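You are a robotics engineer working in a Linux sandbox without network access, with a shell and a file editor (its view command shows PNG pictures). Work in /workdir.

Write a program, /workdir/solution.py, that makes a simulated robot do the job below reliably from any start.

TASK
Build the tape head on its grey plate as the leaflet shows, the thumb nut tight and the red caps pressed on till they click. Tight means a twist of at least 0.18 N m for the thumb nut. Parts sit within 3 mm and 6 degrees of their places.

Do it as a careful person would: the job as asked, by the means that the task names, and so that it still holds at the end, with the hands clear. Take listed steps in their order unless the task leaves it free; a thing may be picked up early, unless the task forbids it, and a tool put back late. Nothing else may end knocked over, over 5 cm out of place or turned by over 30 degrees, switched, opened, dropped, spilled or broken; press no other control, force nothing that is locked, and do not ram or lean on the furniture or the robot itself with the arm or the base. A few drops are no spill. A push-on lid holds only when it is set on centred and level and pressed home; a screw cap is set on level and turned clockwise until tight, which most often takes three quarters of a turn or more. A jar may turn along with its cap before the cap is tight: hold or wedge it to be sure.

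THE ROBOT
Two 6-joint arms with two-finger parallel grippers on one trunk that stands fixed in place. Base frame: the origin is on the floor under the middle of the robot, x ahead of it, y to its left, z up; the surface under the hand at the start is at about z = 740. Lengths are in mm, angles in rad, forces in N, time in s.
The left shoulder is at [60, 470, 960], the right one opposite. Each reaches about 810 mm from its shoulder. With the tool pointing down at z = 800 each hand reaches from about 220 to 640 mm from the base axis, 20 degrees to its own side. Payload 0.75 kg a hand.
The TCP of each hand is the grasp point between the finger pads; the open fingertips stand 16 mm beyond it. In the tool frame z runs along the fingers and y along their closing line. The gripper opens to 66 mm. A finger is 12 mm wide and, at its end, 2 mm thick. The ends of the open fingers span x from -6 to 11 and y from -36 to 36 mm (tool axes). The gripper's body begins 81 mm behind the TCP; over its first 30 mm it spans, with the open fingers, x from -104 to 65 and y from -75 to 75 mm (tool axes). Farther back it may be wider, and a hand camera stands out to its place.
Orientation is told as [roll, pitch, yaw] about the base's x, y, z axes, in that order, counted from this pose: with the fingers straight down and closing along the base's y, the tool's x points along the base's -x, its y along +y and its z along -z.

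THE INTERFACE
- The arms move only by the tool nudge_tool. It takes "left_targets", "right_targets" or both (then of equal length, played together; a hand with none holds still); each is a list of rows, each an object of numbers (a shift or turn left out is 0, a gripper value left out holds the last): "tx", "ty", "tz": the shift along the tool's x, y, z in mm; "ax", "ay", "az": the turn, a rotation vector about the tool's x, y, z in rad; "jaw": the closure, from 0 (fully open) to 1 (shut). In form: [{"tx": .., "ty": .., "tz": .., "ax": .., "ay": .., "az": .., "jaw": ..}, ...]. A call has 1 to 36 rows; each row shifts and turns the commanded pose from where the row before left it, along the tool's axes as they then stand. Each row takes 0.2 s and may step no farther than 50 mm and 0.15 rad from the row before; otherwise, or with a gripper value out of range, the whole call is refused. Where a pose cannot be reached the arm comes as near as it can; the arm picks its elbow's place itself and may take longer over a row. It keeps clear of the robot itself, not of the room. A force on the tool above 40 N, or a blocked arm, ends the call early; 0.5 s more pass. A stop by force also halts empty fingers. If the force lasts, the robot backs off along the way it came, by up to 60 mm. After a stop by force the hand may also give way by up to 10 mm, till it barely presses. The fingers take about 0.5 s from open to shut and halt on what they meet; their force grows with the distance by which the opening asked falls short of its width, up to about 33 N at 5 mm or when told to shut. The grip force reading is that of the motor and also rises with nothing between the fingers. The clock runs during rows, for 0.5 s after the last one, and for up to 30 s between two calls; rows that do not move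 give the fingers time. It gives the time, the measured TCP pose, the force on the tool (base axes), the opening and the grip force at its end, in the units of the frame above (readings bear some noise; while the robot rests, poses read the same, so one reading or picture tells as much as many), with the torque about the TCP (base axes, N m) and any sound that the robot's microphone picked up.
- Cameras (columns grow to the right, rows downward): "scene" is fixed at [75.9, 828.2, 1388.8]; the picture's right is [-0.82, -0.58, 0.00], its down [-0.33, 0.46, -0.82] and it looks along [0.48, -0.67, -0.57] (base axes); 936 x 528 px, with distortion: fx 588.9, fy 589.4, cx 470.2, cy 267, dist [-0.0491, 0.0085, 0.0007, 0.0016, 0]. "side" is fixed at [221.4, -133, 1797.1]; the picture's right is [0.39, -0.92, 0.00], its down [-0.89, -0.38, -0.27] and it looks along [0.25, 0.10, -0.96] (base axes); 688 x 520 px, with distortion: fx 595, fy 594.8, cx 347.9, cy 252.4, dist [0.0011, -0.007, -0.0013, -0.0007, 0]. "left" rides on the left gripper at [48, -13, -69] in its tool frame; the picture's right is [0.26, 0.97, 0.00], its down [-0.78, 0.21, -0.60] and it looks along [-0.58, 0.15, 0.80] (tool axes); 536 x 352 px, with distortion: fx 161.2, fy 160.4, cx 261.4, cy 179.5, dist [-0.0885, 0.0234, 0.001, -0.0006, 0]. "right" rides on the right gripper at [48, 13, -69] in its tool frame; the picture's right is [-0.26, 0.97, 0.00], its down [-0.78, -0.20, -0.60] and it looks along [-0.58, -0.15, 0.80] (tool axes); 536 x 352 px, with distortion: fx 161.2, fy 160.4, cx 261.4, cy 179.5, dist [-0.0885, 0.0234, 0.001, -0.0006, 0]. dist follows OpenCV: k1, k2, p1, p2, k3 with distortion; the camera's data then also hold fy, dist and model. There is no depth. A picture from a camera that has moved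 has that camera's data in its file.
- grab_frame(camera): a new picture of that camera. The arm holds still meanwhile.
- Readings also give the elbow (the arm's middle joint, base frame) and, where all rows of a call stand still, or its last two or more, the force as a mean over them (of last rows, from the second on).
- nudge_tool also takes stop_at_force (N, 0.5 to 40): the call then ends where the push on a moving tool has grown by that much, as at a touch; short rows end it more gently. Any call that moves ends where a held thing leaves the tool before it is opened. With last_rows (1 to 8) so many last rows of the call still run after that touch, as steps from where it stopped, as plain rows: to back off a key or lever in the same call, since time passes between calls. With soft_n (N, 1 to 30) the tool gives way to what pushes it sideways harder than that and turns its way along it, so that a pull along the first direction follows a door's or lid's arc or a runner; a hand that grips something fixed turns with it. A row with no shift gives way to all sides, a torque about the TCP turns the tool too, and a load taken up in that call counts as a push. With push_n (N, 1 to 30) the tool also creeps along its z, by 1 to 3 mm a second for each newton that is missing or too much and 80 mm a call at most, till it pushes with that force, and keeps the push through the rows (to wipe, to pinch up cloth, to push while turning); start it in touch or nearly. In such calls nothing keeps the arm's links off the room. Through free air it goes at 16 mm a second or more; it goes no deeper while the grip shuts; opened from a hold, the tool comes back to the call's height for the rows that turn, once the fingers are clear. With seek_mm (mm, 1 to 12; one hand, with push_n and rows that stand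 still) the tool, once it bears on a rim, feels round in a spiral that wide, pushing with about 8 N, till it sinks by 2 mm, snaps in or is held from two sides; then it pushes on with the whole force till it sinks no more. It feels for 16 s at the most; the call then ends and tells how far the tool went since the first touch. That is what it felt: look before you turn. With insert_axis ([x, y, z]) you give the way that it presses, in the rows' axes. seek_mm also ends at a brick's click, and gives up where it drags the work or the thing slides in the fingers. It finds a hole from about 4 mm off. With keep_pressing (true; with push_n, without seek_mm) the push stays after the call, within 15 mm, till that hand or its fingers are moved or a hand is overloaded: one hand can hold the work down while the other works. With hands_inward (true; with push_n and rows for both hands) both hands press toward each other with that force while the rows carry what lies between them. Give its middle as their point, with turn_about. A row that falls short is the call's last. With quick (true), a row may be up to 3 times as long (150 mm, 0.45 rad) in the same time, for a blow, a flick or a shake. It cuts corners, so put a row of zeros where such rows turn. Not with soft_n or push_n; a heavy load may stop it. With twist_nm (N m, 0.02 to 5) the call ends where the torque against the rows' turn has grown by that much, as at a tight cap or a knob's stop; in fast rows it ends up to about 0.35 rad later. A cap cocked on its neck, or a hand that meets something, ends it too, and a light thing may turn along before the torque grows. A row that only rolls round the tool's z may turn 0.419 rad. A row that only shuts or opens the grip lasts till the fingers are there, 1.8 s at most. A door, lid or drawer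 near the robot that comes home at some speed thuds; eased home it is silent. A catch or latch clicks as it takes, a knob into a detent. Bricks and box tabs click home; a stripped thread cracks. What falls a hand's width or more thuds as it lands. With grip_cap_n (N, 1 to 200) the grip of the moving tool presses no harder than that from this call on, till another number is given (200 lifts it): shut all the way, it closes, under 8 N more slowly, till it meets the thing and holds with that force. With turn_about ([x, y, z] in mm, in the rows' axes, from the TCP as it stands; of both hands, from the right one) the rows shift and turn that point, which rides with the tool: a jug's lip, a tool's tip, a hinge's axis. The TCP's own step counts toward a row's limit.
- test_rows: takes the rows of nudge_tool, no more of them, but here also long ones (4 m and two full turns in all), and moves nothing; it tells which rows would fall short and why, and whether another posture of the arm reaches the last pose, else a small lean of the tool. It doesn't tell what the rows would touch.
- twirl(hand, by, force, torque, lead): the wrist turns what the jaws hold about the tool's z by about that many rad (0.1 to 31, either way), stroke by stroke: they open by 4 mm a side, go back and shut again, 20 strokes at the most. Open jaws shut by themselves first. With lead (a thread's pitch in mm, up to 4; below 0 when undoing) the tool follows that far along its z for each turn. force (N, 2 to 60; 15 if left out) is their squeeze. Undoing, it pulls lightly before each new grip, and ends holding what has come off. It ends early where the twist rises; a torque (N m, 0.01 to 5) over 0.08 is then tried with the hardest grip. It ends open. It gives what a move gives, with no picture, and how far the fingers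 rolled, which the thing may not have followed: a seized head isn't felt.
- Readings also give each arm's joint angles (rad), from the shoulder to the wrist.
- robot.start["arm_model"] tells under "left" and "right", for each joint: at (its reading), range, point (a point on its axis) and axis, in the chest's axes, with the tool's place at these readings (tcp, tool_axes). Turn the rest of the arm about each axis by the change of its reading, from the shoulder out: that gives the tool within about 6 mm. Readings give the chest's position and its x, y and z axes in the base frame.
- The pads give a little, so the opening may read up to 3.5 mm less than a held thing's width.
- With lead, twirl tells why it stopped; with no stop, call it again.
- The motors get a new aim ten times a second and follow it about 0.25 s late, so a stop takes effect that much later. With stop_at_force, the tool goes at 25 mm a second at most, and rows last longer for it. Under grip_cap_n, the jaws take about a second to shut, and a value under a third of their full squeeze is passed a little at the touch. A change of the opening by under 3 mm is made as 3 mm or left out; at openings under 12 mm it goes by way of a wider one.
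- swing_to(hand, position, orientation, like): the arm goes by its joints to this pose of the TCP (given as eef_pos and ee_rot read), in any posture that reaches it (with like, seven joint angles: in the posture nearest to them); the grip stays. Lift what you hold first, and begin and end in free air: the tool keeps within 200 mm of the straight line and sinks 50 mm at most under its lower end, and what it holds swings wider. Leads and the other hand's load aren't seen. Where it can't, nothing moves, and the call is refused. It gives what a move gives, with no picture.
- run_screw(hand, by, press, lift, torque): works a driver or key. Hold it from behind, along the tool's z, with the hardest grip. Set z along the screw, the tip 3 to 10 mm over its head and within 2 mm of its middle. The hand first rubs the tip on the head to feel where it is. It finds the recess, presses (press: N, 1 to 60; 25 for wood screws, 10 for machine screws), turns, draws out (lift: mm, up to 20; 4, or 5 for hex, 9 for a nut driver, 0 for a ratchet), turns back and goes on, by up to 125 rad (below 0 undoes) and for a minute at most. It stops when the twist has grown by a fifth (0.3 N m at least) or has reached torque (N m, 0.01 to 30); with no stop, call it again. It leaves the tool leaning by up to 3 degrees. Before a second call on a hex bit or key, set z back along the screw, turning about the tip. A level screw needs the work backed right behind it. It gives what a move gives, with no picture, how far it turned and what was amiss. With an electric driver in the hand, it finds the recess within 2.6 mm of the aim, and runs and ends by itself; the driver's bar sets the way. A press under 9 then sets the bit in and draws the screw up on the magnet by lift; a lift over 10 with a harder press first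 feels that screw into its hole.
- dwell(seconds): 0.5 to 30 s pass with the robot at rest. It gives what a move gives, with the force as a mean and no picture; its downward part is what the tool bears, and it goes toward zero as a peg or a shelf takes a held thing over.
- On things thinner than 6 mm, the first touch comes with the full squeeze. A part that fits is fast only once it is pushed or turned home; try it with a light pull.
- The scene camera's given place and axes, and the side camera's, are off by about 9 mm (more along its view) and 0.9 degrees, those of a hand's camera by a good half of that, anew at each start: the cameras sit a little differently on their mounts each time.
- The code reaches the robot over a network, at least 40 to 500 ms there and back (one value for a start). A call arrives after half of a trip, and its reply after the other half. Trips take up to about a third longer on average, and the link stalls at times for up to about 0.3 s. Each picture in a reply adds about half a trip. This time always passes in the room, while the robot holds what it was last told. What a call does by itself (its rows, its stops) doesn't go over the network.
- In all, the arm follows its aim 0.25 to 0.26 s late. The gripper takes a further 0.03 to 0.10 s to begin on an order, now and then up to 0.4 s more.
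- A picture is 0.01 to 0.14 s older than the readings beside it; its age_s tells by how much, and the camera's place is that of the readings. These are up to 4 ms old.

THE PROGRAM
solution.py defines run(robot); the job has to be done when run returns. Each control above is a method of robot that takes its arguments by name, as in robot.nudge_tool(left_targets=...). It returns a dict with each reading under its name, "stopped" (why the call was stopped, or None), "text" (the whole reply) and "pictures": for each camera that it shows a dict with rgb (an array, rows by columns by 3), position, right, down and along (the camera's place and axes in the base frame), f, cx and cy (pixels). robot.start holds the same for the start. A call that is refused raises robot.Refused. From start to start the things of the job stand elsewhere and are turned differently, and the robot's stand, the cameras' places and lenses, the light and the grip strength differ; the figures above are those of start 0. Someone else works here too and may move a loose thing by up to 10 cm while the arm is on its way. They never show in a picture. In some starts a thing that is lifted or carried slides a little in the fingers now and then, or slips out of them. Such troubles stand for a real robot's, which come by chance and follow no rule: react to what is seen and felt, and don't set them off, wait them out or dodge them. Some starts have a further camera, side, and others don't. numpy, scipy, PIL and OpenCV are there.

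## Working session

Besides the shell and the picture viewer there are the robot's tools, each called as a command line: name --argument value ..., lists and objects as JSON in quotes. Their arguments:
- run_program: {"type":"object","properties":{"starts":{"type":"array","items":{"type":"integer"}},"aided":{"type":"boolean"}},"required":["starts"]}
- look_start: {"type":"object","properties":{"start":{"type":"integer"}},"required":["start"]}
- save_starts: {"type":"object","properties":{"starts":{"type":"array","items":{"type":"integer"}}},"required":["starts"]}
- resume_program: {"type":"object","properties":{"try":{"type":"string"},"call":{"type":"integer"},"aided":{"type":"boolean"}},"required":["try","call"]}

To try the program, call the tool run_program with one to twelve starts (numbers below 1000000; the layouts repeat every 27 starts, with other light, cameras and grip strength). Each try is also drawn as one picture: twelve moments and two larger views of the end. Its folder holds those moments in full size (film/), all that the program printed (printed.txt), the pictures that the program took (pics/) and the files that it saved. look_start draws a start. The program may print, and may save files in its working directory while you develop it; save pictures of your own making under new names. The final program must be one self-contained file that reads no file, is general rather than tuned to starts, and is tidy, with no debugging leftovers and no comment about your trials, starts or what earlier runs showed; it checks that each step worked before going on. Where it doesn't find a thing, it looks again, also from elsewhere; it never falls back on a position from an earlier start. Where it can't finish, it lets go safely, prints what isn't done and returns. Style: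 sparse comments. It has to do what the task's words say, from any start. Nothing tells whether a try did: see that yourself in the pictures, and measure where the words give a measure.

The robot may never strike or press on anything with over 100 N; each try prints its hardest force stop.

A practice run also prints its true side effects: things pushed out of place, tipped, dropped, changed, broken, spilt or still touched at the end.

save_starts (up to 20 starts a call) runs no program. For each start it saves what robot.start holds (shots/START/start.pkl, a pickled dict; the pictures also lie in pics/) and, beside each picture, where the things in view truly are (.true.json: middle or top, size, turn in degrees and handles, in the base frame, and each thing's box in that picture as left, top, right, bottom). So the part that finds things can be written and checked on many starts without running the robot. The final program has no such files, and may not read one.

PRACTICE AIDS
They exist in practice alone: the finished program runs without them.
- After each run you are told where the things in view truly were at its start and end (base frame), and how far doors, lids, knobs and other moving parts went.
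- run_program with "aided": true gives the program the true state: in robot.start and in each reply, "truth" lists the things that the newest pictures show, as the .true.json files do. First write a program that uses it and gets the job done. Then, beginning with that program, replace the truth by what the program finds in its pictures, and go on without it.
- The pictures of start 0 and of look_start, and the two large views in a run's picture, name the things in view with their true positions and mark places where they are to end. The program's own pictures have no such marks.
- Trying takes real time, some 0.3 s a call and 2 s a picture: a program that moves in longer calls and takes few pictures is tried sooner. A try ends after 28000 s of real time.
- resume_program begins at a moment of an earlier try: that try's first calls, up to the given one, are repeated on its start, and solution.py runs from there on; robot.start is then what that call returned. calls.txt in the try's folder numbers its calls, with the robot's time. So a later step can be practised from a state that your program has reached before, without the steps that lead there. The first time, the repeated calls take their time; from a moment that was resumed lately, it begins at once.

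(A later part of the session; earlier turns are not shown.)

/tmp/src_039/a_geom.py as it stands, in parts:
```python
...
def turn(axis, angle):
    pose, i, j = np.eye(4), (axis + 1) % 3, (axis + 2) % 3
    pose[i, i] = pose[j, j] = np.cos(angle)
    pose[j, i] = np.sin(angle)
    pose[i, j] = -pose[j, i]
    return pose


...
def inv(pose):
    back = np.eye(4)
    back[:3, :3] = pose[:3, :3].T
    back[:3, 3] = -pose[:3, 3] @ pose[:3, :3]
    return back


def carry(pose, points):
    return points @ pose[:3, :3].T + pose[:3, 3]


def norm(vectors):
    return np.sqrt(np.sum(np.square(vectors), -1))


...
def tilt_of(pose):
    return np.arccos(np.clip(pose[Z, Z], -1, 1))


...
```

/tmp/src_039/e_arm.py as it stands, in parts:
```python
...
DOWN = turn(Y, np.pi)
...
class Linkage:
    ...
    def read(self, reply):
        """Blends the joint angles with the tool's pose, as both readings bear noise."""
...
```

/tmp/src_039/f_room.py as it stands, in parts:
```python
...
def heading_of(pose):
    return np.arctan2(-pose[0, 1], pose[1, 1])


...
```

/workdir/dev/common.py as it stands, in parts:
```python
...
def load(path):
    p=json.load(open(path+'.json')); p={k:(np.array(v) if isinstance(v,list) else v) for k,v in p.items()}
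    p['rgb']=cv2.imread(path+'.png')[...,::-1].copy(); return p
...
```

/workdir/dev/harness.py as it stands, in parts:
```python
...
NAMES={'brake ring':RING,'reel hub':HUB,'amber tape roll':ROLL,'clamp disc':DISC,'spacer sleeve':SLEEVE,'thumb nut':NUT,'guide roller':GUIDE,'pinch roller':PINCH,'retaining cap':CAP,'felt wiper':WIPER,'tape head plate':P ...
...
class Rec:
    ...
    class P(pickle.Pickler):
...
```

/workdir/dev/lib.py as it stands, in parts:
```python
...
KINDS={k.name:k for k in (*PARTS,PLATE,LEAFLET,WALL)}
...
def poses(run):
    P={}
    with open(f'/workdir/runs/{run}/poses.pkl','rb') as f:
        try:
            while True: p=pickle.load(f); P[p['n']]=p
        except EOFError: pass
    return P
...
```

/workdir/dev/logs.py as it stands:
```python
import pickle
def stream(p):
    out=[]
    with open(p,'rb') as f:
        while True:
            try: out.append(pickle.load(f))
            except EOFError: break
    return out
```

run_program --starts '[400,401,402,403,404,405,406,407,408,409,410,411]'

```text
start 400: the program ran to its end; ended at 1032 s after 695 calls; force stops 0; side effects: none; picture: runs/039_start400/film.png
truly, at the start (base frame, mm): brake ring middle [395.0, 449.0, 745.0], turned -12.0 degrees; reel hub middle [404.0, 306.0, 757.0], turned 129.0 degrees; amber tape roll middle [635.0, 434.0, 755.0], turned -14.0 degrees; clamp disc middle [639.0, -271.0, 748.0], turned 160.0 degrees; spacer sleeve middle [366.0, -232.0, 746.0], turned -150.0 degrees; guide roller middle [497.0, -99.0, 759.0], turned -10.0 degrees; pinch roller middle [505.0, -239.0, 759.0], turned 93.0 degrees; guide roller middle [534.0, -146.0, 759.0], turned 176.0 degrees; felt wiper middle [429.0, -127.0, 763.0], turned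 39.0 degrees; thumb nut middle [429.0, -276.0, 748.0], turned -63.0 degrees; retaining cap middle [360.0, 44.0, 747.0], turned 37.0 degrees; retaining cap middle [482.0, -292.0, 747.0], turned -159.0 degrees; retaining cap middle [378.0, -121.0, 747.0], turned -107.0 degrees; tape head plate middle [485.0, 78.0, 789.0], turned -90.0 degrees; red lead middle [383.0, -450.0, 743.0]; red plug middle [269.0, -434.0, 746.0], turned -90.0 degrees
truly, at the end (base frame, mm): brake ring middle [485.0, 138.0, 759.0], turned -48.0 degrees; reel hub middle [485.0, 138.0, 781.0], turned 118.0 degrees; amber tape roll middle [486.0, 139.0, 783.0], turned -60.0 degrees; clamp disc middle [485.0, 138.0, 806.0], turned -140.0 degrees; spacer sleeve middle [485.0, 138.0, 820.0], turned -110.0 degrees; guide roller middle [521.0, -20.0, 783.0], turned -24.0 degrees; pinch roller middle [449.0, 26.0, 783.0], turned 163.0 degrees; guide roller middle [527.0, 50.0, 783.0], turned 164.0 degrees; felt wiper middle [445.0, -25.0, 777.0], turned 91.0 degrees; thumb nut middle [485.0, 138.0, 834.0], turned -40.0 degrees; retaining cap middle [449.0, 26.0, 810.0], turned 4.0 degrees; retaining cap middle [521.0, -20.0, 810.0], turned 177.0 degrees; retaining cap middle [527.0, 50.0, 810.0], turned -78.0 degrees; red plug middle [269.0, -434.0, 746.0], turned -90.0 degrees; red plug middle [269.0, -466.0, 746.0], turned -90.0 degrees; purple plug middle [269.0, -499.0, 746.0], turned -90.0 degrees
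Mishap with the clamp disc: stopped in row 7 (right hand): the held thing left the tool; the commanded pose is now the measured one
Mishap with the red cap: it is not where it was
The tape head is built.

start 401: the program ran to its end; ended at 969 s after 608 calls; force stops 0; side effects: none; picture: runs/039_start401/film.png
truly, at the start (base frame, mm): brake ring middle [320.0, 457.0, 745.0], turned 145.0 degrees; reel hub middle [382.0, 309.0, 757.0], turned -101.0 degrees; amber tape roll middle [552.0, 422.0, 755.0], turned 59.0 degrees; clamp disc middle [608.0, -326.0, 748.0], turned -173.0 degrees; spacer sleeve middle [400.0, -256.0, 746.0], turned -38.0 degrees; guide roller middle [330.0, 149.0, 759.0], turned 97.0 degrees; pinch roller middle [321.0, -206.0, 759.0], turned -23.0 degrees; guide roller middle [289.0, -34.0, 759.0], turned 14.0 degrees; felt wiper middle [448.0, -111.0, 763.0], turned -86.0 degrees; thumb nut middle [389.0, -149.0, 748.0], turned 11.0 degrees; retaining cap middle [335.0, -98.0, 747.0], turned 142.0 degrees; retaining cap middle [342.0, -154.0, 747.0], turned 149.0 degrees; retaining cap middle [505.0, -260.0, 747.0], turned -136.0 degrees; tape head plate middle [435.0, 78.0, 789.0], turned -90.0 degrees; leaflet middle [611.0, 78.0, 883.0], turned -90.0 degrees; red lead middle [333.0, -450.0, 743.0]
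truly, at the end (base frame, mm): brake ring middle [435.0, 138.0, 759.0], turned 106.0 degrees; reel hub middle [435.0, 138.0, 781.0], turned -116.0 degrees; amber tape roll middle [436.0, 139.0, 783.0], turned 21.0 degrees; clamp disc middle [435.0, 138.0, 806.0], turned -175.0 degrees; spacer sleeve middle [435.0, 138.0, 820.0], turned -47.0 degrees; guide roller middle [471.0, -20.0, 783.0], turned 122.0 degrees; pinch roller middle [399.0, 26.0, 783.0], turned -58.0 degrees; guide roller middle [477.0, 50.0, 783.0], turned 60.0 degrees; felt wiper middle [395.0, -25.0, 777.0], turned -90.0 degrees; thumb nut middle [435.0, 138.0, 834.0], turned 20.0 degrees; retaining cap middle [477.0, 50.0, 810.0], turned 161.0 degrees; retaining cap middle [471.0, -20.0, 810.0], turned 112.0 degrees; retaining cap middle [399.0, 26.0, 810.0], turned -131.0 degrees; red plug middle [219.0, -434.0, 746.0], turned -90.0 degrees; red lead middle [333.0, -450.0, 743.0]; red plug middle [219.0, -466.0, 746.0], turned -90.0 degrees
The tape head is built.

start 402: the program ran to its end; ended at 992 s after 671 calls; force stops 0; side effects: none; picture: runs/039_start402/film.png
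truly, at the start (base frame, mm): brake ring middle [515.0, 412.0, 745.0], turned 32.0 degrees; reel hub middle [398.0, 429.0, 757.0], turned -177.0 degrees; amber tape roll middle [628.0, 538.0, 755.0], turned -111.0 degrees; clamp disc middle [604.0, -186.0, 748.0], turned -67.0 degrees; spacer sleeve middle [432.0, 9.0, 746.0], turned 22.0 degrees; guide roller middle [332.0, -89.0, 759.0], turned 66.0 degrees; pinch roller middle [416.0, -83.0, 759.0], turned 27.0 degrees; guide roller middle [436.0, -187.0, 759.0], turned -169.0 degrees; felt wiper middle [363.0, 316.0, 763.0], turned -63.0 degrees; thumb nut middle [504.0, -175.0, 748.0], turned -93.0 degrees; retaining cap middle [389.0, -190.0, 747.0], turned -156.0 degrees; retaining cap middle [365.0, -2.0, 747.0], turned -160.0 degrees; retaining cap middle [375.0, 189.0, 747.0], turned -178.0 degrees; tape head plate middle [485.0, 178.0, 789.0], turned -90.0 degrees; red plug middle [269.0, -334.0, 746.0], turned -90.0 degrees; leaflet middle [654.0, 186.0, 883.0], turned -90.0 degrees
truly, at the end (base frame, mm): brake ring middle [485.0, 238.0, 759.0], turned 12.0 degrees; reel hub middle [485.0, 238.0, 781.0], turned 165.0 degrees; amber tape roll middle [486.0, 239.0, 783.0], turned -163.0 degrees; clamp disc middle [485.0, 238.0, 806.0], turned -11.0 degrees; spacer sleeve middle [485.0, 238.0, 820.0], turned -44.0 degrees; guide roller middle [527.0, 150.0, 783.0], turned 105.0 degrees; pinch roller middle [449.0, 126.0, 783.0], turned 77.0 degrees; guide roller middle [521.0, 80.0, 783.0], turned -121.0 degrees; felt wiper middle [445.0, 75.0, 777.0], turned -90.0 degrees; thumb nut middle [485.0, 238.0, 834.0], turned -69.0 degrees; retaining cap middle [521.0, 80.0, 810.0], turned -124.0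 degrees; retaining cap middle [449.0, 126.0, 810.0], turned -143.0 degrees; retaining cap middle [527.0, 150.0, 810.0], turned 173.0 degrees; purple plug middle [269.0, -399.0, 746.0], turned -90.0 degrees; purple plug middle [269.0, -431.0, 746.0], turned -90.0 degrees; red plug middle [269.0, -366.0, 746.0], turned -90.0 degrees
Mishap with the spacer sleeve: it is not where it was
The tape head is built.

start 403: the program ran to its end; ended at 1038 s after 620 calls; force stops 0; side effects: none; picture: runs/039_start403/film.png
truly, at the start (base frame, mm): brake ring middle [526.0, 348.0, 745.0], turned 62.0 degrees; reel hub middle [333.0, 380.0, 757.0], turned -36.0 degrees; amber tape roll middle [533.0, 468.0, 755.0], turned -169.0 degrees; clamp disc middle [586.0, -244.0, 748.0], turned -149.0 degrees; spacer sleeve middle [317.0, 127.0, 746.0], turned -149.0 degrees; guide roller middle [301.0, 6.0, 759.0], turned -11.0 degrees; pinch roller middle [459.0, -155.0, 759.0], turned -83.0 degrees; guide roller middle [404.0, -288.0, 759.0], turned 95.0 degrees; felt wiper middle [302.0, -47.0, 763.0], turned -174.0 degrees; thumb nut middle [486.0, -332.0, 748.0], turned 114.0 degrees; retaining cap middle [413.0, -126.0, 747.0], turned -4.0 degrees; retaining cap middle [345.0, -91.0, 747.0], turned 69.0 degrees; retaining cap middle [451.0, -91.0, 747.0], turned -4.0 degrees; tape head plate middle [435.0, 78.0, 789.0], turned -90.0 degrees; leaflet middle [611.0, 78.0, 883.0], turned -90.0 degrees; red lead middle [333.0, -450.0, 743.0]
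truly, at the end (base frame, mm): brake ring middle [435.0, 138.0, 759.0], turned 27.0 degrees; reel hub middle [435.0, 138.0, 781.0], turned -59.0 degrees; amber tape roll middle [435.0, 137.0, 783.0], turned 147.0 degrees; clamp disc middle [435.0, 138.0, 806.0], turned -160.0 degrees; spacer sleeve middle [435.0, 138.0, 820.0], turned -162.0 degrees; guide roller middle [477.0, 50.0, 783.0], turned 21.0 degrees; pinch roller middle [399.0, 26.0, 783.0], turned -48.0 degrees; guide roller middle [471.0, -20.0, 783.0], turned 159.0 degrees; felt wiper middle [395.0, -25.0, 777.0], turned -90.0 degrees; thumb nut middle [435.0, 138.0, 834.0], turned 175.0 degrees; retaining cap middle [477.0, 50.0, 810.0], turned 66.0 degrees; retaining cap middle [471.0, -20.0, 810.0], turned 31.0 degrees; retaining cap middle [399.0, 26.0, 810.0], turned 7.0 degrees; red plug middle [219.0, -434.0, 746.0], turned -90.0 degrees; red plug middle [219.0, -466.0, 746.0], turned -90.0 degrees; red lead middle [333.0, -450.0, 743.0]
The tape head is built.

start 404: the program ran to its end; ended at 1077 s after 654 calls; force stops 0; side effects: none; picture: runs/039_start404/film.png
truly, at the start (base frame, mm): brake ring middle [401.0, 560.0, 745.0], turned 46.0 degrees; reel hub middle [456.0, 438.0, 757.0], turned -99.0 degrees; amber tape roll middle [664.0, 408.0, 755.0], turned -178.0 degrees; clamp disc middle [517.0, -208.0, 748.0], turned -67.0 degrees; spacer sleeve middle [609.0, -170.0, 746.0], turned -98.0 degrees; guide roller middle [442.0, -62.0, 759.0], turned -82.0 degrees; pinch roller middle [361.0, -197.0, 759.0], turned -14.0 degrees; guide roller middle [421.0, -281.0, 759.0], turned 126.0 degrees; felt wiper middle [421.0, -123.0, 763.0], turned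 170.0 degrees; thumb nut middle [341.0, -266.0, 748.0], turned -81.0 degrees; retaining cap middle [651.0, -221.0, 747.0], turned 52.0 degrees; retaining cap middle [363.0, -106.0, 747.0], turned 63.0 degrees; retaining cap middle [316.0, -171.0, 747.0], turned 104.0 degrees; tape head plate middle [485.0, 128.0, 789.0], turned -90.0 degrees; red plug middle [269.0, -384.0, 746.0], turned -90.0 degrees; leaflet middle [658.0, 100.0, 883.0], turned -90.0 degrees
truly, at the end (base frame, mm): brake ring middle [485.0, 188.0, 759.0], turned -2.0 degrees; reel hub middle [485.0, 188.0, 781.0], turned -127.0 degrees; amber tape roll middle [486.0, 189.0, 783.0], turned 110.0 degrees; clamp disc middle [485.0, 188.0, 806.0], turned -7.0 degrees; spacer sleeve middle [485.0, 188.0, 820.0], turned -54.0 degrees; guide roller middle [527.0, 100.0, 783.0], turned -57.0 degrees; pinch roller middle [449.0, 76.0, 783.0], turned 35.0 degrees; guide roller middle [521.0, 30.0, 783.0], turned -163.0 degrees; felt wiper middle [445.0, 25.0, 777.0], turned -90.0 degrees; thumb nut middle [485.0, 188.0, 834.0], turned -70.0 degrees; retaining cap middle [521.0, 30.0, 810.0], turned 51.0 degrees; retaining cap middle [449.0, 76.0, 810.0], turned 89.0 degrees; retaining cap middle [527.0, 100.0, 810.0], turned 158.0 degrees; red plug middle [269.0, -384.0, 746.0], turned -90.0 degrees; red plug middle [269.0, -416.0, 746.0], turned -90.0 degrees; purple plug middle [269.0, -449.0, 746.0], turned -90.0 degrees
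The tape head is built.

start 405: the program ran to its end; ended at 1078 s after 716 calls; force stops 0; side effects: none; picture: runs/039_start405/film.png
truly, at the start (base frame, mm): brake ring middle [561.0, 268.0, 745.0], turned -90.0 degrees; reel hub middle [437.0, 324.0, 757.0], turned -109.0 degrees; amber tape roll middle [586.0, 497.0, 755.0], turned -124.0 degrees; clamp disc middle [684.0, -219.0, 748.0], turned 98.0 degrees; spacer sleeve middle [601.0, -336.0, 746.0], turned -180.0 degrees; guide roller middle [571.0, -93.0, 759.0], turned 84.0 degrees; pinch roller middle [531.0, -148.0, 759.0], turned 178.0 degrees; guide roller middle [485.0, -94.0, 759.0], turned -107.0 degrees; felt wiper middle [476.0, -191.0, 763.0], turned -97.0 degrees; thumb nut middle [476.0, -243.0, 748.0], turned -36.0 degrees; retaining cap middle [402.0, 121.0, 747.0], turned -125.0 degrees; retaining cap middle [416.0, -49.0, 747.0], turned -33.0 degrees; retaining cap middle [655.0, -301.0, 747.0], turned -97.0 degrees; tape head plate middle [535.0, 78.0, 789.0], turned -90.0 degrees; red plug middle [319.0, -434.0, 746.0], turned -90.0 degrees; red lead middle [433.0, -450.0, 743.0]
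truly, at the end (base frame, mm): brake ring middle [535.0, 138.0, 759.0], turned -108.0 degrees; reel hub middle [535.0, 138.0, 781.0], turned -123.0 degrees; amber tape roll middle [535.0, 137.0, 783.0], turned -161.0 degrees; clamp disc middle [535.0, 138.0, 806.0], turned 123.0 degrees; spacer sleeve middle [535.0, 138.0, 820.0], turned -131.0 degrees; guide roller middle [571.0, -20.0, 783.0], turned 133.0 degrees; pinch roller middle [499.0, 26.0, 783.0], turned 157.0 degrees; guide roller middle [577.0, 50.0, 783.0], turned -91.0 degrees; felt wiper middle [495.0, -25.0, 777.0], turned -90.0 degrees; thumb nut middle [535.0, 138.0, 834.0], turned -37.0 degrees; retaining cap middle [577.0, 50.0, 810.0], turned -157.0 degrees; retaining cap middle [499.0, 26.0, 810.0], turned -15.0 degrees; retaining cap middle [571.0, -20.0, 810.0], turned -46.0 degrees; red plug middle [319.0, -434.0, 746.0], turned -90.0 degrees; red plug middle [319.0, -466.0, 746.0], turned -90.0 degrees; purple plug middle [319.0, -499.0, 746.0], turned -90.0 degrees
Mishap with the guide roller: there is none within reach
The tape head is built.

start 406: the program ran to its end; ended at 990 s after 655 calls; force stops 0; side effects: none; picture: runs/039_start406/film.png
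truly, at the start (base frame, mm): brake ring middle [421.0, 449.0, 745.0], turned -81.0 degrees; reel hub middle [337.0, 329.0, 757.0], turned 18.0 degrees; amber tape roll middle [585.0, 400.0, 755.0], turned 135.0 degrees; clamp disc middle [545.0, -284.0, 748.0], turned -162.0 degrees; spacer sleeve middle [414.0, -250.0, 746.0], turned -86.0 degrees; guide roller middle [300.0, -172.0, 759.0], turned 141.0 degrees; pinch roller middle [641.0, -206.0, 759.0], turned -102.0 degrees; guide roller middle [381.0, -296.0, 759.0], turned 91.0 degrees; felt wiper middle [405.0, -134.0, 763.0], turned 61.0 degrees; thumb nut middle [634.0, -291.0, 748.0], turned 90.0 degrees; retaining cap middle [398.0, -197.0, 747.0], turned -82.0 degrees; retaining cap middle [496.0, -116.0, 747.0], turned -145.0 degrees; retaining cap middle [554.0, -161.0, 747.0], turned -21.0 degrees; tape head plate middle [435.0, 78.0, 789.0], turned -90.0 degrees; leaflet middle [611.0, 78.0, 883.0], turned -90.0 degrees; red plug middle [219.0, -434.0, 746.0], turned -90.0 degrees
truly, at the end (base frame, mm): reel hub middle [435.0, 138.0, 781.0], turned 3.0 degrees; amber tape roll middle [435.0, 138.0, 783.0], turned 84.0 degrees; clamp disc middle [435.0, 138.0, 806.0], turned -162.0 degrees; spacer sleeve middle [435.0, 138.0, 820.0], turned -36.0 degrees; guide roller middle [471.0, -20.0, 783.0], turned 91.0 degrees; pinch roller middle [399.0, 26.0, 783.0], turned -121.0 degrees; guide roller middle [477.0, 50.0, 783.0], turned 168.0 degrees; felt wiper middle [395.0, -25.0, 777.0], turned 90.0 degrees; thumb nut middle [435.0, 138.0, 834.0], turned 119.0 degrees; retaining cap middle [477.0, 50.0, 810.0], turned -107.0 degrees; retaining cap middle [399.0, 26.0, 810.0], turned -144.0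 degrees; retaining cap middle [471.0, -20.0, 810.0], turned -7.0 degrees; red plug middle [219.0, -434.0, 746.0], turned -90.0 degrees; red plug middle [219.0, -466.0, 746.0], turned -90.0 degrees; red lead middle [333.0, -450.0, 743.0]; purple plug middle [219.0, -499.0, 746.0], turned -90.0 degrees
The tape head is built.

start 407: the program ran to its end; ended at 1342 s after 833 calls; force stops 0; side effects: none; picture: runs/039_start407/film.png
truly, at the start (base frame, mm): brake ring middle [488.0, 466.0, 745.0], turned 30.0 degrees; reel hub middle [447.0, 334.0, 757.0], turned -170.0 degrees; amber tape roll middle [622.0, 412.0, 755.0], turned -120.0 degrees; clamp disc middle [714.0, -210.0, 748.0], turned -153.0 degrees; spacer sleeve middle [528.0, -325.0, 746.0], turned 75.0 degrees; guide roller middle [358.0, -209.0, 759.0], turned -100.0 degrees; pinch roller middle [390.0, -36.0, 759.0], turned 83.0 degrees; guide roller middle [637.0, -325.0, 759.0], turned 93.0 degrees; felt wiper middle [470.0, -153.0, 763.0], turned -113.0 degrees; thumb nut middle [598.0, -236.0, 748.0], turned -30.0 degrees; retaining cap middle [586.0, -119.0, 747.0], turned 169.0 degrees; retaining cap middle [405.0, -164.0, 747.0], turned 99.0 degrees; retaining cap middle [540.0, -165.0, 747.0], turned 80.0 degrees; tape head plate middle [535.0, 78.0, 789.0], turned -90.0 degrees; red plug middle [319.0, -434.0, 746.0], turned -90.0 degrees; red plug middle [319.0, -466.0, 746.0], turned -90.0 degrees
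truly, at the end (base frame, mm): brake ring middle [535.0, 138.0, 759.0], turned -50.0 degrees; reel hub middle [535.0, 138.0, 781.0], turned 175.0 degrees; amber tape roll middle [536.0, 137.0, 783.0], turned -159.0 degrees; clamp disc middle [535.0, 138.0, 806.0], turned -121.0 degrees; spacer sleeve middle [535.0, 139.0, 820.0], turned 163.0 degrees; guide roller middle [571.0, -20.0, 783.0], turned -116.0 degrees; pinch roller middle [499.0, 26.0, 783.0], turned 86.0 degrees; guide roller middle [577.0, 51.0, 783.0], turned 155.0 degrees; felt wiper middle [495.0, -25.0, 777.0], turned -90.0 degrees; thumb nut middle [535.0, 138.0, 834.0], turned 47.0 degrees; retaining cap middle [499.0, 26.0, 810.0], turned 157.0 degrees; retaining cap middle [577.0, 50.0, 810.0], turned 105.0 degrees; retaining cap middle [571.0, -20.0, 810.0], turned 62.0 degrees; red plug middle [319.0, -434.0, 746.0], turned -90.0 degrees; red plug middle [319.0, -466.0, 746.0], turned -90.0 degrees; purple plug middle [319.0, -499.0, 746.0], turned -90.0 degrees
Mishap with the thumb nut: it is not where it was
The tape head is built.

start 408: the program ran to its end; ended at 1145 s after 706 calls; force stops 0; side effects: none; picture: runs/039_start408/film.png
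truly, at the start (base frame, mm): brake ring middle [358.0, 492.0, 745.0], turned 70.0 degrees; reel hub middle [488.0, 448.0, 757.0], turned -59.0 degrees; amber tape roll middle [675.0, 391.0, 755.0], turned -151.0 degrees; clamp disc middle [632.0, -240.0, 748.0], turned 58.0 degrees; spacer sleeve middle [460.0, -66.0, 746.0], turned -7.0 degrees; guide roller middle [345.0, -176.0, 759.0], turned 130.0 degrees; pinch roller middle [408.0, -60.0, 759.0], turned 3.0 degrees; guide roller middle [358.0, -246.0, 759.0], turned 169.0 degrees; felt wiper middle [530.0, -98.0, 763.0], turned -126.0 degrees; thumb nut middle [429.0, -122.0, 748.0], turned 75.0 degrees; retaining cap middle [376.0, 181.0, 747.0], turned -151.0 degrees; retaining cap middle [498.0, -268.0, 747.0], turned 78.0 degrees; retaining cap middle [342.0, 34.0, 747.0], turned 169.0 degrees; tape head plate middle [485.0, 128.0, 789.0], turned -90.0 degrees; leaflet middle [647.0, 79.0, 883.0], turned -89.0 degrees
truly, at the end (base frame, mm): brake ring middle [485.0, 188.0, 759.0], turned 32.0 degrees; reel hub middle [485.0, 188.0, 781.0], turned -83.0 degrees; amber tape roll middle [486.0, 189.0, 783.0], turned 127.0 degrees; clamp disc middle [484.0, 188.0, 806.0], turned 120.0 degrees; spacer sleeve middle [485.0, 188.0, 820.0], turned 31.0 degrees; guide roller middle [527.0, 100.0, 783.0], turned 177.0 degrees; pinch roller middle [449.0, 76.0, 783.0], turned 48.0 degrees; guide roller middle [521.0, 30.0, 783.0], turned -126.0 degrees; felt wiper middle [445.0, 25.0, 777.0], turned -90.0 degrees; thumb nut middle [485.0, 188.0, 834.0], turned 72.0 degrees; retaining cap middle [527.0, 100.0, 810.0], turned -165.0 degrees; retaining cap middle [521.0, 30.0, 810.0], turned 149.0 degrees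; retaining cap middle [449.0, 76.0, 810.0], turned -179.0 degrees; red plug middle [269.0, -384.0, 746.0], turned -90.0 degrees; red plug middle [269.0, -416.0, 746.0], turned -90.0 degrees; purple plug middle [269.0, -449.0, 746.0], turned -90.0 degrees
The tape head is built.

start 409: the program ran to its end; ended at 1047 s after 704 calls; force stops 0; side effects: none; picture: runs/039_start409/film.png
truly, at the start (base frame, mm): brake ring middle [393.0, 456.0, 745.0], turned 158.0 degrees; reel hub middle [369.0, 308.0, 757.0], turned -87.0 degrees; amber tape roll middle [537.0, 390.0, 755.0], turned -60.0 degrees; clamp disc middle [522.0, -266.0, 748.0], turned -44.0 degrees; spacer sleeve middle [389.0, -188.0, 746.0], turned -135.0 degrees; guide roller middle [323.0, -146.0, 759.0], turned 95.0 degrees; pinch roller middle [389.0, -100.0, 759.0], turned 64.0 degrees; guide roller middle [325.0, -256.0, 759.0], turned -167.0 degrees; felt wiper middle [314.0, 116.0, 763.0], turned -14.0 degrees; thumb nut middle [466.0, -97.0, 748.0], turned -83.0 degrees; retaining cap middle [287.0, 198.0, 747.0], turned 97.0 degrees; retaining cap middle [398.0, -247.0, 747.0], turned 110.0 degrees; retaining cap middle [509.0, -172.0, 747.0], turned -134.0 degrees; tape head plate middle [435.0, 78.0, 789.0], turned -90.0 degrees; leaflet middle [611.0, 78.0, 883.0], turned -90.0 degrees; red lead middle [333.0, -450.0, 743.0]
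truly, at the end (base frame, mm): brake ring middle [435.0, 138.0, 759.0], turned 120.0 degrees; reel hub middle [435.0, 138.0, 781.0], turned -101.0 degrees; amber tape roll middle [436.0, 138.0, 783.0], turned -92.0 degrees; clamp disc middle [435.0, 138.0, 806.0], turned 37.0 degrees; spacer sleeve middle [435.0, 138.0, 820.0], turned -81.0 degrees; guide roller middle [477.0, 50.0, 783.0], turned 149.0 degrees; pinch roller middle [399.0, 26.0, 783.0], turned 97.0 degrees; guide roller middle [471.0, -20.0, 783.0], turned 147.0 degrees; felt wiper middle [395.0, -25.0, 777.0], turned -90.0 degrees; thumb nut middle [435.0, 138.0, 834.0], turned -75.0 degrees; retaining cap middle [399.0, 26.0, 810.0], turned 94.0 degrees; retaining cap middle [471.0, -20.0, 810.0], turned 87.0 degrees; retaining cap middle [477.0, 50.0, 810.0], turned -55.0 degrees; red plug middle [219.0, -434.0, 746.0], turned -90.0 degrees; red plug middle [219.0, -466.0, 746.0], turned -90.0 degrees; red lead middle [333.0, -450.0, 743.0]
Mishap with the red cap: it does not go on
The tape head is built.

start 410: the program ran to its end; ended at 1317 s after 668 calls; force stops 0; side effects: none; picture: runs/039_start410/film.png
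truly, at the start (base frame, mm): brake ring middle [642.0, 365.0, 745.0], turned 177.0 degrees; reel hub middle [434.0, 478.0, 757.0], turned -138.0 degrees; amber tape roll middle [380.0, 291.0, 755.0], turned 167.0 degrees; clamp disc middle [592.0, -277.0, 748.0], turned -90.0 degrees; spacer sleeve middle [563.0, -192.0, 746.0], turned -5.0 degrees; guide roller middle [290.0, -140.0, 759.0], turned 163.0 degrees; pinch roller middle [372.0, -87.0, 759.0], turned 153.0 degrees; guide roller middle [387.0, -270.0, 759.0], turned 159.0 degrees; felt wiper middle [521.0, -181.0, 763.0], turned -48.0 degrees; thumb nut middle [429.0, -166.0, 748.0], turned 140.0 degrees; retaining cap middle [327.0, -256.0, 747.0], turned 121.0 degrees; retaining cap middle [472.0, -307.0, 747.0], turned 77.0 degrees; retaining cap middle [331.0, 28.0, 747.0], turned 86.0 degrees; tape head plate middle [435.0, 78.0, 789.0], turned -90.0 degrees; leaflet middle [604.0, 96.0, 883.0], turned -88.0 degrees; red lead middle [333.0, -450.0, 743.0]
truly, at the end (base frame, mm): brake ring middle [435.0, 138.0, 759.0], turned -154.0 degrees; reel hub middle [435.0, 138.0, 781.0], turned 180.0 degrees; amber tape roll middle [435.0, 139.0, 783.0], turned 154.0 degrees; clamp disc middle [435.0, 138.0, 806.0], turned -102.0 degrees; spacer sleeve middle [435.0, 138.0, 820.0], turned -45.0 degrees; guide roller middle [477.0, 50.0, 783.0], turned -158.0 degrees; pinch roller middle [399.0, 26.0, 783.0], turned 133.0 degrees; guide roller middle [471.0, -20.0, 783.0], turned 127.0 degrees; felt wiper middle [395.0, -25.0, 777.0], turned -90.0 degrees; thumb nut middle [435.0, 138.0, 834.0], turned 131.0 degrees; retaining cap middle [471.0, -20.0, 810.0], turned 80.0 degrees; retaining cap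 middle [477.0, 50.0, 810.0], turned 72.0 degrees; retaining cap middle [399.0, 26.0, 810.0], turned 89.0 degrees; red plug middle [219.0, -434.0, 746.0], turned -90.0 degrees; red plug middle [219.0, -466.0, 746.0], turned -90.0 degrees; red lead middle [333.0, -450.0, 743.0]
The tape head is built.

start 411: the program ran to its end; ended at 1036 s after 668 calls; force stops 0; side effects: none; picture: runs/039_start411/film.png
truly, at the start (base frame, mm): brake ring middle [312.0, 493.0, 745.0], turned -168.0 degrees; reel hub middle [366.0, 359.0, 757.0], turned -80.0 degrees; amber tape roll middle [533.0, 391.0, 755.0], turned 81.0 degrees; clamp disc middle [595.0, -224.0, 748.0], turned -175.0 degrees; spacer sleeve middle [326.0, -262.0, 746.0], turned 158.0 degrees; guide roller middle [313.0, 181.0, 759.0], turned 135.0 degrees; pinch roller middle [395.0, -283.0, 759.0], turned -81.0 degrees; guide roller middle [490.0, -234.0, 759.0], turned 119.0 degrees; felt wiper middle [283.0, -14.0, 763.0], turned -179.0 degrees; thumb nut middle [409.0, -123.0, 748.0], turned 106.0 degrees; retaining cap middle [392.0, -231.0, 747.0], turned 12.0 degrees; retaining cap middle [339.0, -62.0, 747.0], turned -121.0 degrees; retaining cap middle [268.0, -235.0, 747.0], turned -44.0 degrees; tape head plate middle [435.0, 78.0, 789.0], turned -90.0 degrees; leaflet middle [594.0, 80.0, 883.0], turned -90.0 degrees; red lead middle [333.0, -450.0, 743.0]
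truly, at the end (base frame, mm): brake ring middle [435.0, 138.0, 759.0], turned 164.0 degrees; reel hub middle [435.0, 138.0, 781.0], turned -102.0 degrees; amber tape roll middle [435.0, 138.0, 783.0], turned 48.0 degrees; clamp disc middle [435.0, 139.0, 806.0], turned 171.0 degrees; spacer sleeve middle [435.0, 138.0, 820.0], turned 143.0 degrees; guide roller middle [477.0, 50.0, 783.0], turned -159.0 degrees; pinch roller middle [399.0, 26.0, 783.0], turned -100.0 degrees; guide roller middle [471.0, -20.0, 783.0], turned 121.0 degrees; felt wiper middle [395.0, -25.0, 777.0], turned -90.0 degrees; thumb nut middle [435.0, 138.0, 834.0], turned 140.0 degrees; retaining cap middle [471.0, -20.0, 810.0], turned -32.0 degrees; retaining cap middle [399.0, 26.0, 810.0], turned -138.0 degrees; retaining cap middle [477.0, 50.0, 810.0], turned -87.0 degrees; red plug middle [219.0, -434.0, 746.0], turned -90.0 degrees; red plug middle [219.0, -466.0, 746.0], turned -90.0 degrees; red lead middle [333.0, -450.0, 743.0]
Mishap with the brake ring: it is not where it was
The tape head is built.
```

```bash
cd /workdir/dev; cat > t70.py <<'E'
from lib import *
import re
rows=[]
for d in sorted(glob.glob('/workdir/runs/03[468]_start*')):
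    run=d.split('/')[-1]; P=poses(run); T={}; plate=None
    with open(d+'/log.pkl','rb') as f:
        i=-1
        while True:
            try: n,k,r=pickle.load(f)
            except EOFError: break
            i+=1
            for t in r.get('truth') or []:
                if t['name']=='tape head plate': plate=t['centre']
            if n=='grab_frame': T[i]=(r.get('truth'),plate)
    lines=open(d+'/debug.txt').read().split('\n'); last=None
    for j,l in enumerate(lines):
        m=re.match(r'(\d+) look',l)
        if m: last=int(m.group(1))
        if l.startswith('aligned'):
            blocked=False
            for l2 in lines[j+1:]:
                if l2=='BLOCKED': blocked=True
                if re.match(r'(\d+) look',l2): break
            p=P[last]; held=[b for b in p['bodies'] if b[3]=='held'][0]; pl=[b for b in p['bodies'] if b[1]=='plate'][0]
            kind=KINDS[held[1]]; est=carry(inv(pl[2])@held[2],np.array([0,0,kind.height/2]))
            tr,tp=T[last]
            c=[np.array(t['centre'])-(tp[0],tp[1],740) for t in tr or [] if NAMES.get(t['name']) is kind]
            if not c: continue
            c=min(c,key=lambda x:norm(x-est)); e=c-est
            if norm(e)>8: continue
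            h=heading_of(p['tool']); e=turn(Z,-h)[:3,:3]@e
            rows.append((run,last,held[1],p['hand'],tilt_of(p['tool']@DOWN),*e,blocked))
pickle.dump(rows,open('/tmp/ins_err.pkl','wb'))
E
python3 t70.py; cat > t71.py <<'E'
import pickle,numpy as np
np.set_printoptions(precision=2,suppress=True)
R=pickle.load(open('/tmp/ins_err.pkl','rb'))
for k in sorted({r[2] for r in R}):
    for h in('left','right'):
        for lo,hi in((0,.4),(.4,2)):
            a=np.array([r[5:9] for r in R if r[2]==k and r[3]==h and lo<=r[4]<hi],float)
            if len(a)>3: print(f'{k:14}{h:6}lean>{lo} n={len(a):3} mean',a[:,:3].mean(0),'sd',a[:,:3].std(0),'blocked %.2f'%a[:,3].mean())
for r in R:
    if r[8] and r[2] in('red cap','felt wiper'): print(r[:4],np.array(r[4:8]))
E
python3 t71.py
```

```text
brake ring    left  lean>0 n= 38 mean [-1.51 -0.35  1.68] sd [0.72 0.26 0.51] blocked 0.08
clamp disc    left  lean>0 n= 17 mean [ 0.25 -0.13 -0.34] sd [0.38 0.31 0.34] blocked 0.00
clamp disc    right lean>0.4 n= 19 mean [-0.28 -0.18 -0.71] sd [0.39 0.36 0.39] blocked 0.11
felt wiper    right lean>0 n= 30 mean [-0.09 -0.33  0.05] sd [0.38 0.78 0.64] blocked 0.23
felt wiper    right lean>0.4 n= 15 mean [-0.29 -0.05 -0.1 ] sd [0.48 0.32 0.8 ] blocked 0.33
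guide roller  left  lean>0 n= 15 mean [-0.63 -0.14  0.26] sd [0.25 0.33 0.35] blocked 0.13
guide roller  left  lean>0.4 n= 18 mean [-0.71  0.11  0.29] sd [0.59 1.31 0.41] blocked 0.06
guide roller  right lean>0 n= 14 mean [-0.85  0.41  0.44] sd [0.36 0.37 0.38] blocked 0.07
guide roller  right lean>0.4 n= 33 mean [-0.77  0.35  0.19] sd [0.41 0.41 0.42] blocked 0.15
pinch roller  left  lean>0 n=  4 mean [-0.26 -0.26 -0.05] sd [0.3  0.41 0.4 ] blocked 0.00
pinch roller  left  lean>0.4 n= 12 mean [-0.15 -0.1   0.01] sd [0.78 0.24 0.44] blocked 0.08
pinch roller  right lean>0 n= 13 mean [-0.04 -0.02 -0.07] sd [0.51 0.34 0.47] blocked 0.08
pinch roller  right lean>0.4 n=  8 mean [-0.16  0.    0.08] sd [0.22 0.35 0.39] blocked 0.00
red cap       left  lean>0 n= 19 mean [-1.09 -0.11  0.61] sd [0.44 0.3  0.52] blocked 0.00
red cap       left  lean>0.4 n= 28 mean [-1.65  0.5   0.31] sd [0.57 1.67 0.39] blocked 0.14
red cap       right lean>0 n= 21 mean [-1.13  0.35  0.31] sd [0.5  0.33 0.54] blocked 0.14
red cap       right lean>0.4 n= 57 mean [-1.73  0.18  0.22] sd [0.48 1.12 0.37] blocked 0.19
reel hub      left  lean>0 n= 38 mean [-0.07 -0.17 -0.06] sd [0.37 0.33 0.3 ] blocked 0.05
spacer sleeve left  lean>0 n= 24 mean [-0.15 -0.03  0.22] sd [0.44 0.35 0.4 ] blocked 0.00
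spacer sleeve right lean>0.4 n= 14 mean [-1.2  -0.02 -0.02] sd [0.61 0.36 0.33] blocked 0.14
tape roll     left  lean>0 n= 28 mean [-0.06 -0.11  0.28] sd [0.34 0.32 0.37] blocked 0.00
tape roll     left  lean>0.4 n=  8 mean [ 0.05 -0.19  0.27] sd [0.4  0.19 0.23] blocked 0.00
thumb nut     left  lean>0 n= 40 mean [-0.29 -0.13  0.59] sd [0.35 0.35 0.51] blocked 0.10
('034_start162', 584, 'red cap', 'left') [ 0.44 -1.88 -0.06  0.87]
('034_start162', 701, 'felt wiper', 'right') [ 0.46 -1.03 -0.22  0.27]
('034_start162', 714, 'felt wiper', 'right') [ 0.45 -0.43 -0.48  0.3 ]
('034_start163', 617, 'red cap', 'right') [ 0.6  -2.26  0.3   0.03]
('034_start168', 484, 'red cap', 'right') [ 0.29 -0.32  0.3   0.18]
('034_start169', 565, 'red cap', 'right') [ 0.59 -1.71  0.74  0.15]
('034_start169', 578, 'red cap', 'right') [ 0.59 -2.29  0.35 -0.02]
('034_start171', 514, 'red cap', 'right') [ 0.59 -2.05  0.53 -0.23]
('034_start171', 527, 'red cap', 'right') [ 0.59 -2.23  0.55  0.1 ]
('034_start171', 572, 'red cap', 'right') [ 0.29 -1.5  -0.11  0.46]
('034_start171', 583, 'red cap', 'right') [ 0.3  -1.99  0.67  0.4 ]
('036_start173', 771, 'felt wiper', 'right') [ 0.34 -0.02 -1.79  0.85]
('036_start173', 783, 'felt wiper', 'right') [ 0.34 -0.35 -2.18  0.69]
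('036_start173', 795, 'felt wiper', 'right') [ 0.35 -0.24 -2.49  0.43]
('036_start174', 583, 'felt wiper', 'right') [ 0.13  0.14 -0.24 -0.14]
('036_start175', 721, 'felt wiper', 'right') [ 0.86 -0.53  0.11 -2.5 ]
('036_start180', 660, 'red cap', 'right') [ 0.44 -1.98  0.38  1.2 ]
('036_start200', 690, 'red cap', 'left') [ 0.59 -0.65  5.37  0.35]
('036_start200', 705, 'red cap', 'left') [ 0.59 -0.38  5.16 -0.31]
('038_start173', 655, 'red cap', 'right') [ 0.61 -1.25  0.26  0.08]
('038_start200', 610, 'red cap', 'right') [ 0.59 -2.2   0.21  0.86]
('038_start200', 753, 'felt wiper', 'right') [ 0.27 -0.16  0.03 -0.42]
('038_start272', 576, 'red cap', 'right') [ 0.6  -2.3  -0.01  0.07]
('038_start297', 712, 'felt wiper', 'right') [0.44 0.19 0.05 0.24]
('038_start297', 727, 'felt wiper', 'right') [ 0.44 -0.44 -0.26  0.2 ]
('038_start308', 645, 'red cap', 'right') [ 0.6  -2.17  0.07  0.14]
('038_start308', 661, 'red cap', 'right') [ 0.59 -1.21 -0.28  0.09]
('038_start308', 729, 'red cap', 'left') [ 0.6  -1.85 -0.51  0.53]
('038_start308', 803, 'felt wiper', 'right') [ 0.28 -0.31 -0.24  0.07]
('038_start335', 729, 'felt wiper', 'right') [ 0.28  0.59 -0.44 -0.47]
```

```bash
cd /workdir && md5sum solution.py dev/final_039.py && wc -l solution.py && python3 -c "import ast,sys; ast.parse(open('solution.py').read()); print('parses')" && grep -nE "open\(|pickle|truth|imwrite|imread|np\.load|np\.save|#D|start [0-9]|trial" solution.py | head; grep -n "#" solution.py | head -80
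```

```text
e00beb908b7ebace8a29ed96fd99a896  solution.py
e00beb908b7ebace8a29ed96fd99a896  dev/final_039.py
1622 solution.py
parses
19:# ---------------------------------------------------------------- geometry
178:# ---------------------------------------------------------------- the things of the job
280:# ---------------------------------------------------------------- pictures
420:# ---------------------------------------------------------------- where things are
548:# ---------------------------------------------------------------- the arms
616:        # The joints' offsets turn the tool by degrees but shift it by millimetres only.
789:# ---------------------------------------------------------------- keeping clear
860:# ---------------------------------------------------------------- choosing how to hold a part
925:# ---------------------------------------------------------------- finding things
1098:# ---------------------------------------------------------------- getting about and looking
1108:# From the plate's middle: the arm's side, the tool's place, its heading and its lean.
1244:# ---------------------------------------------------------------- the job
1273:    # ---- planning
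1334:    # ---- handling
```

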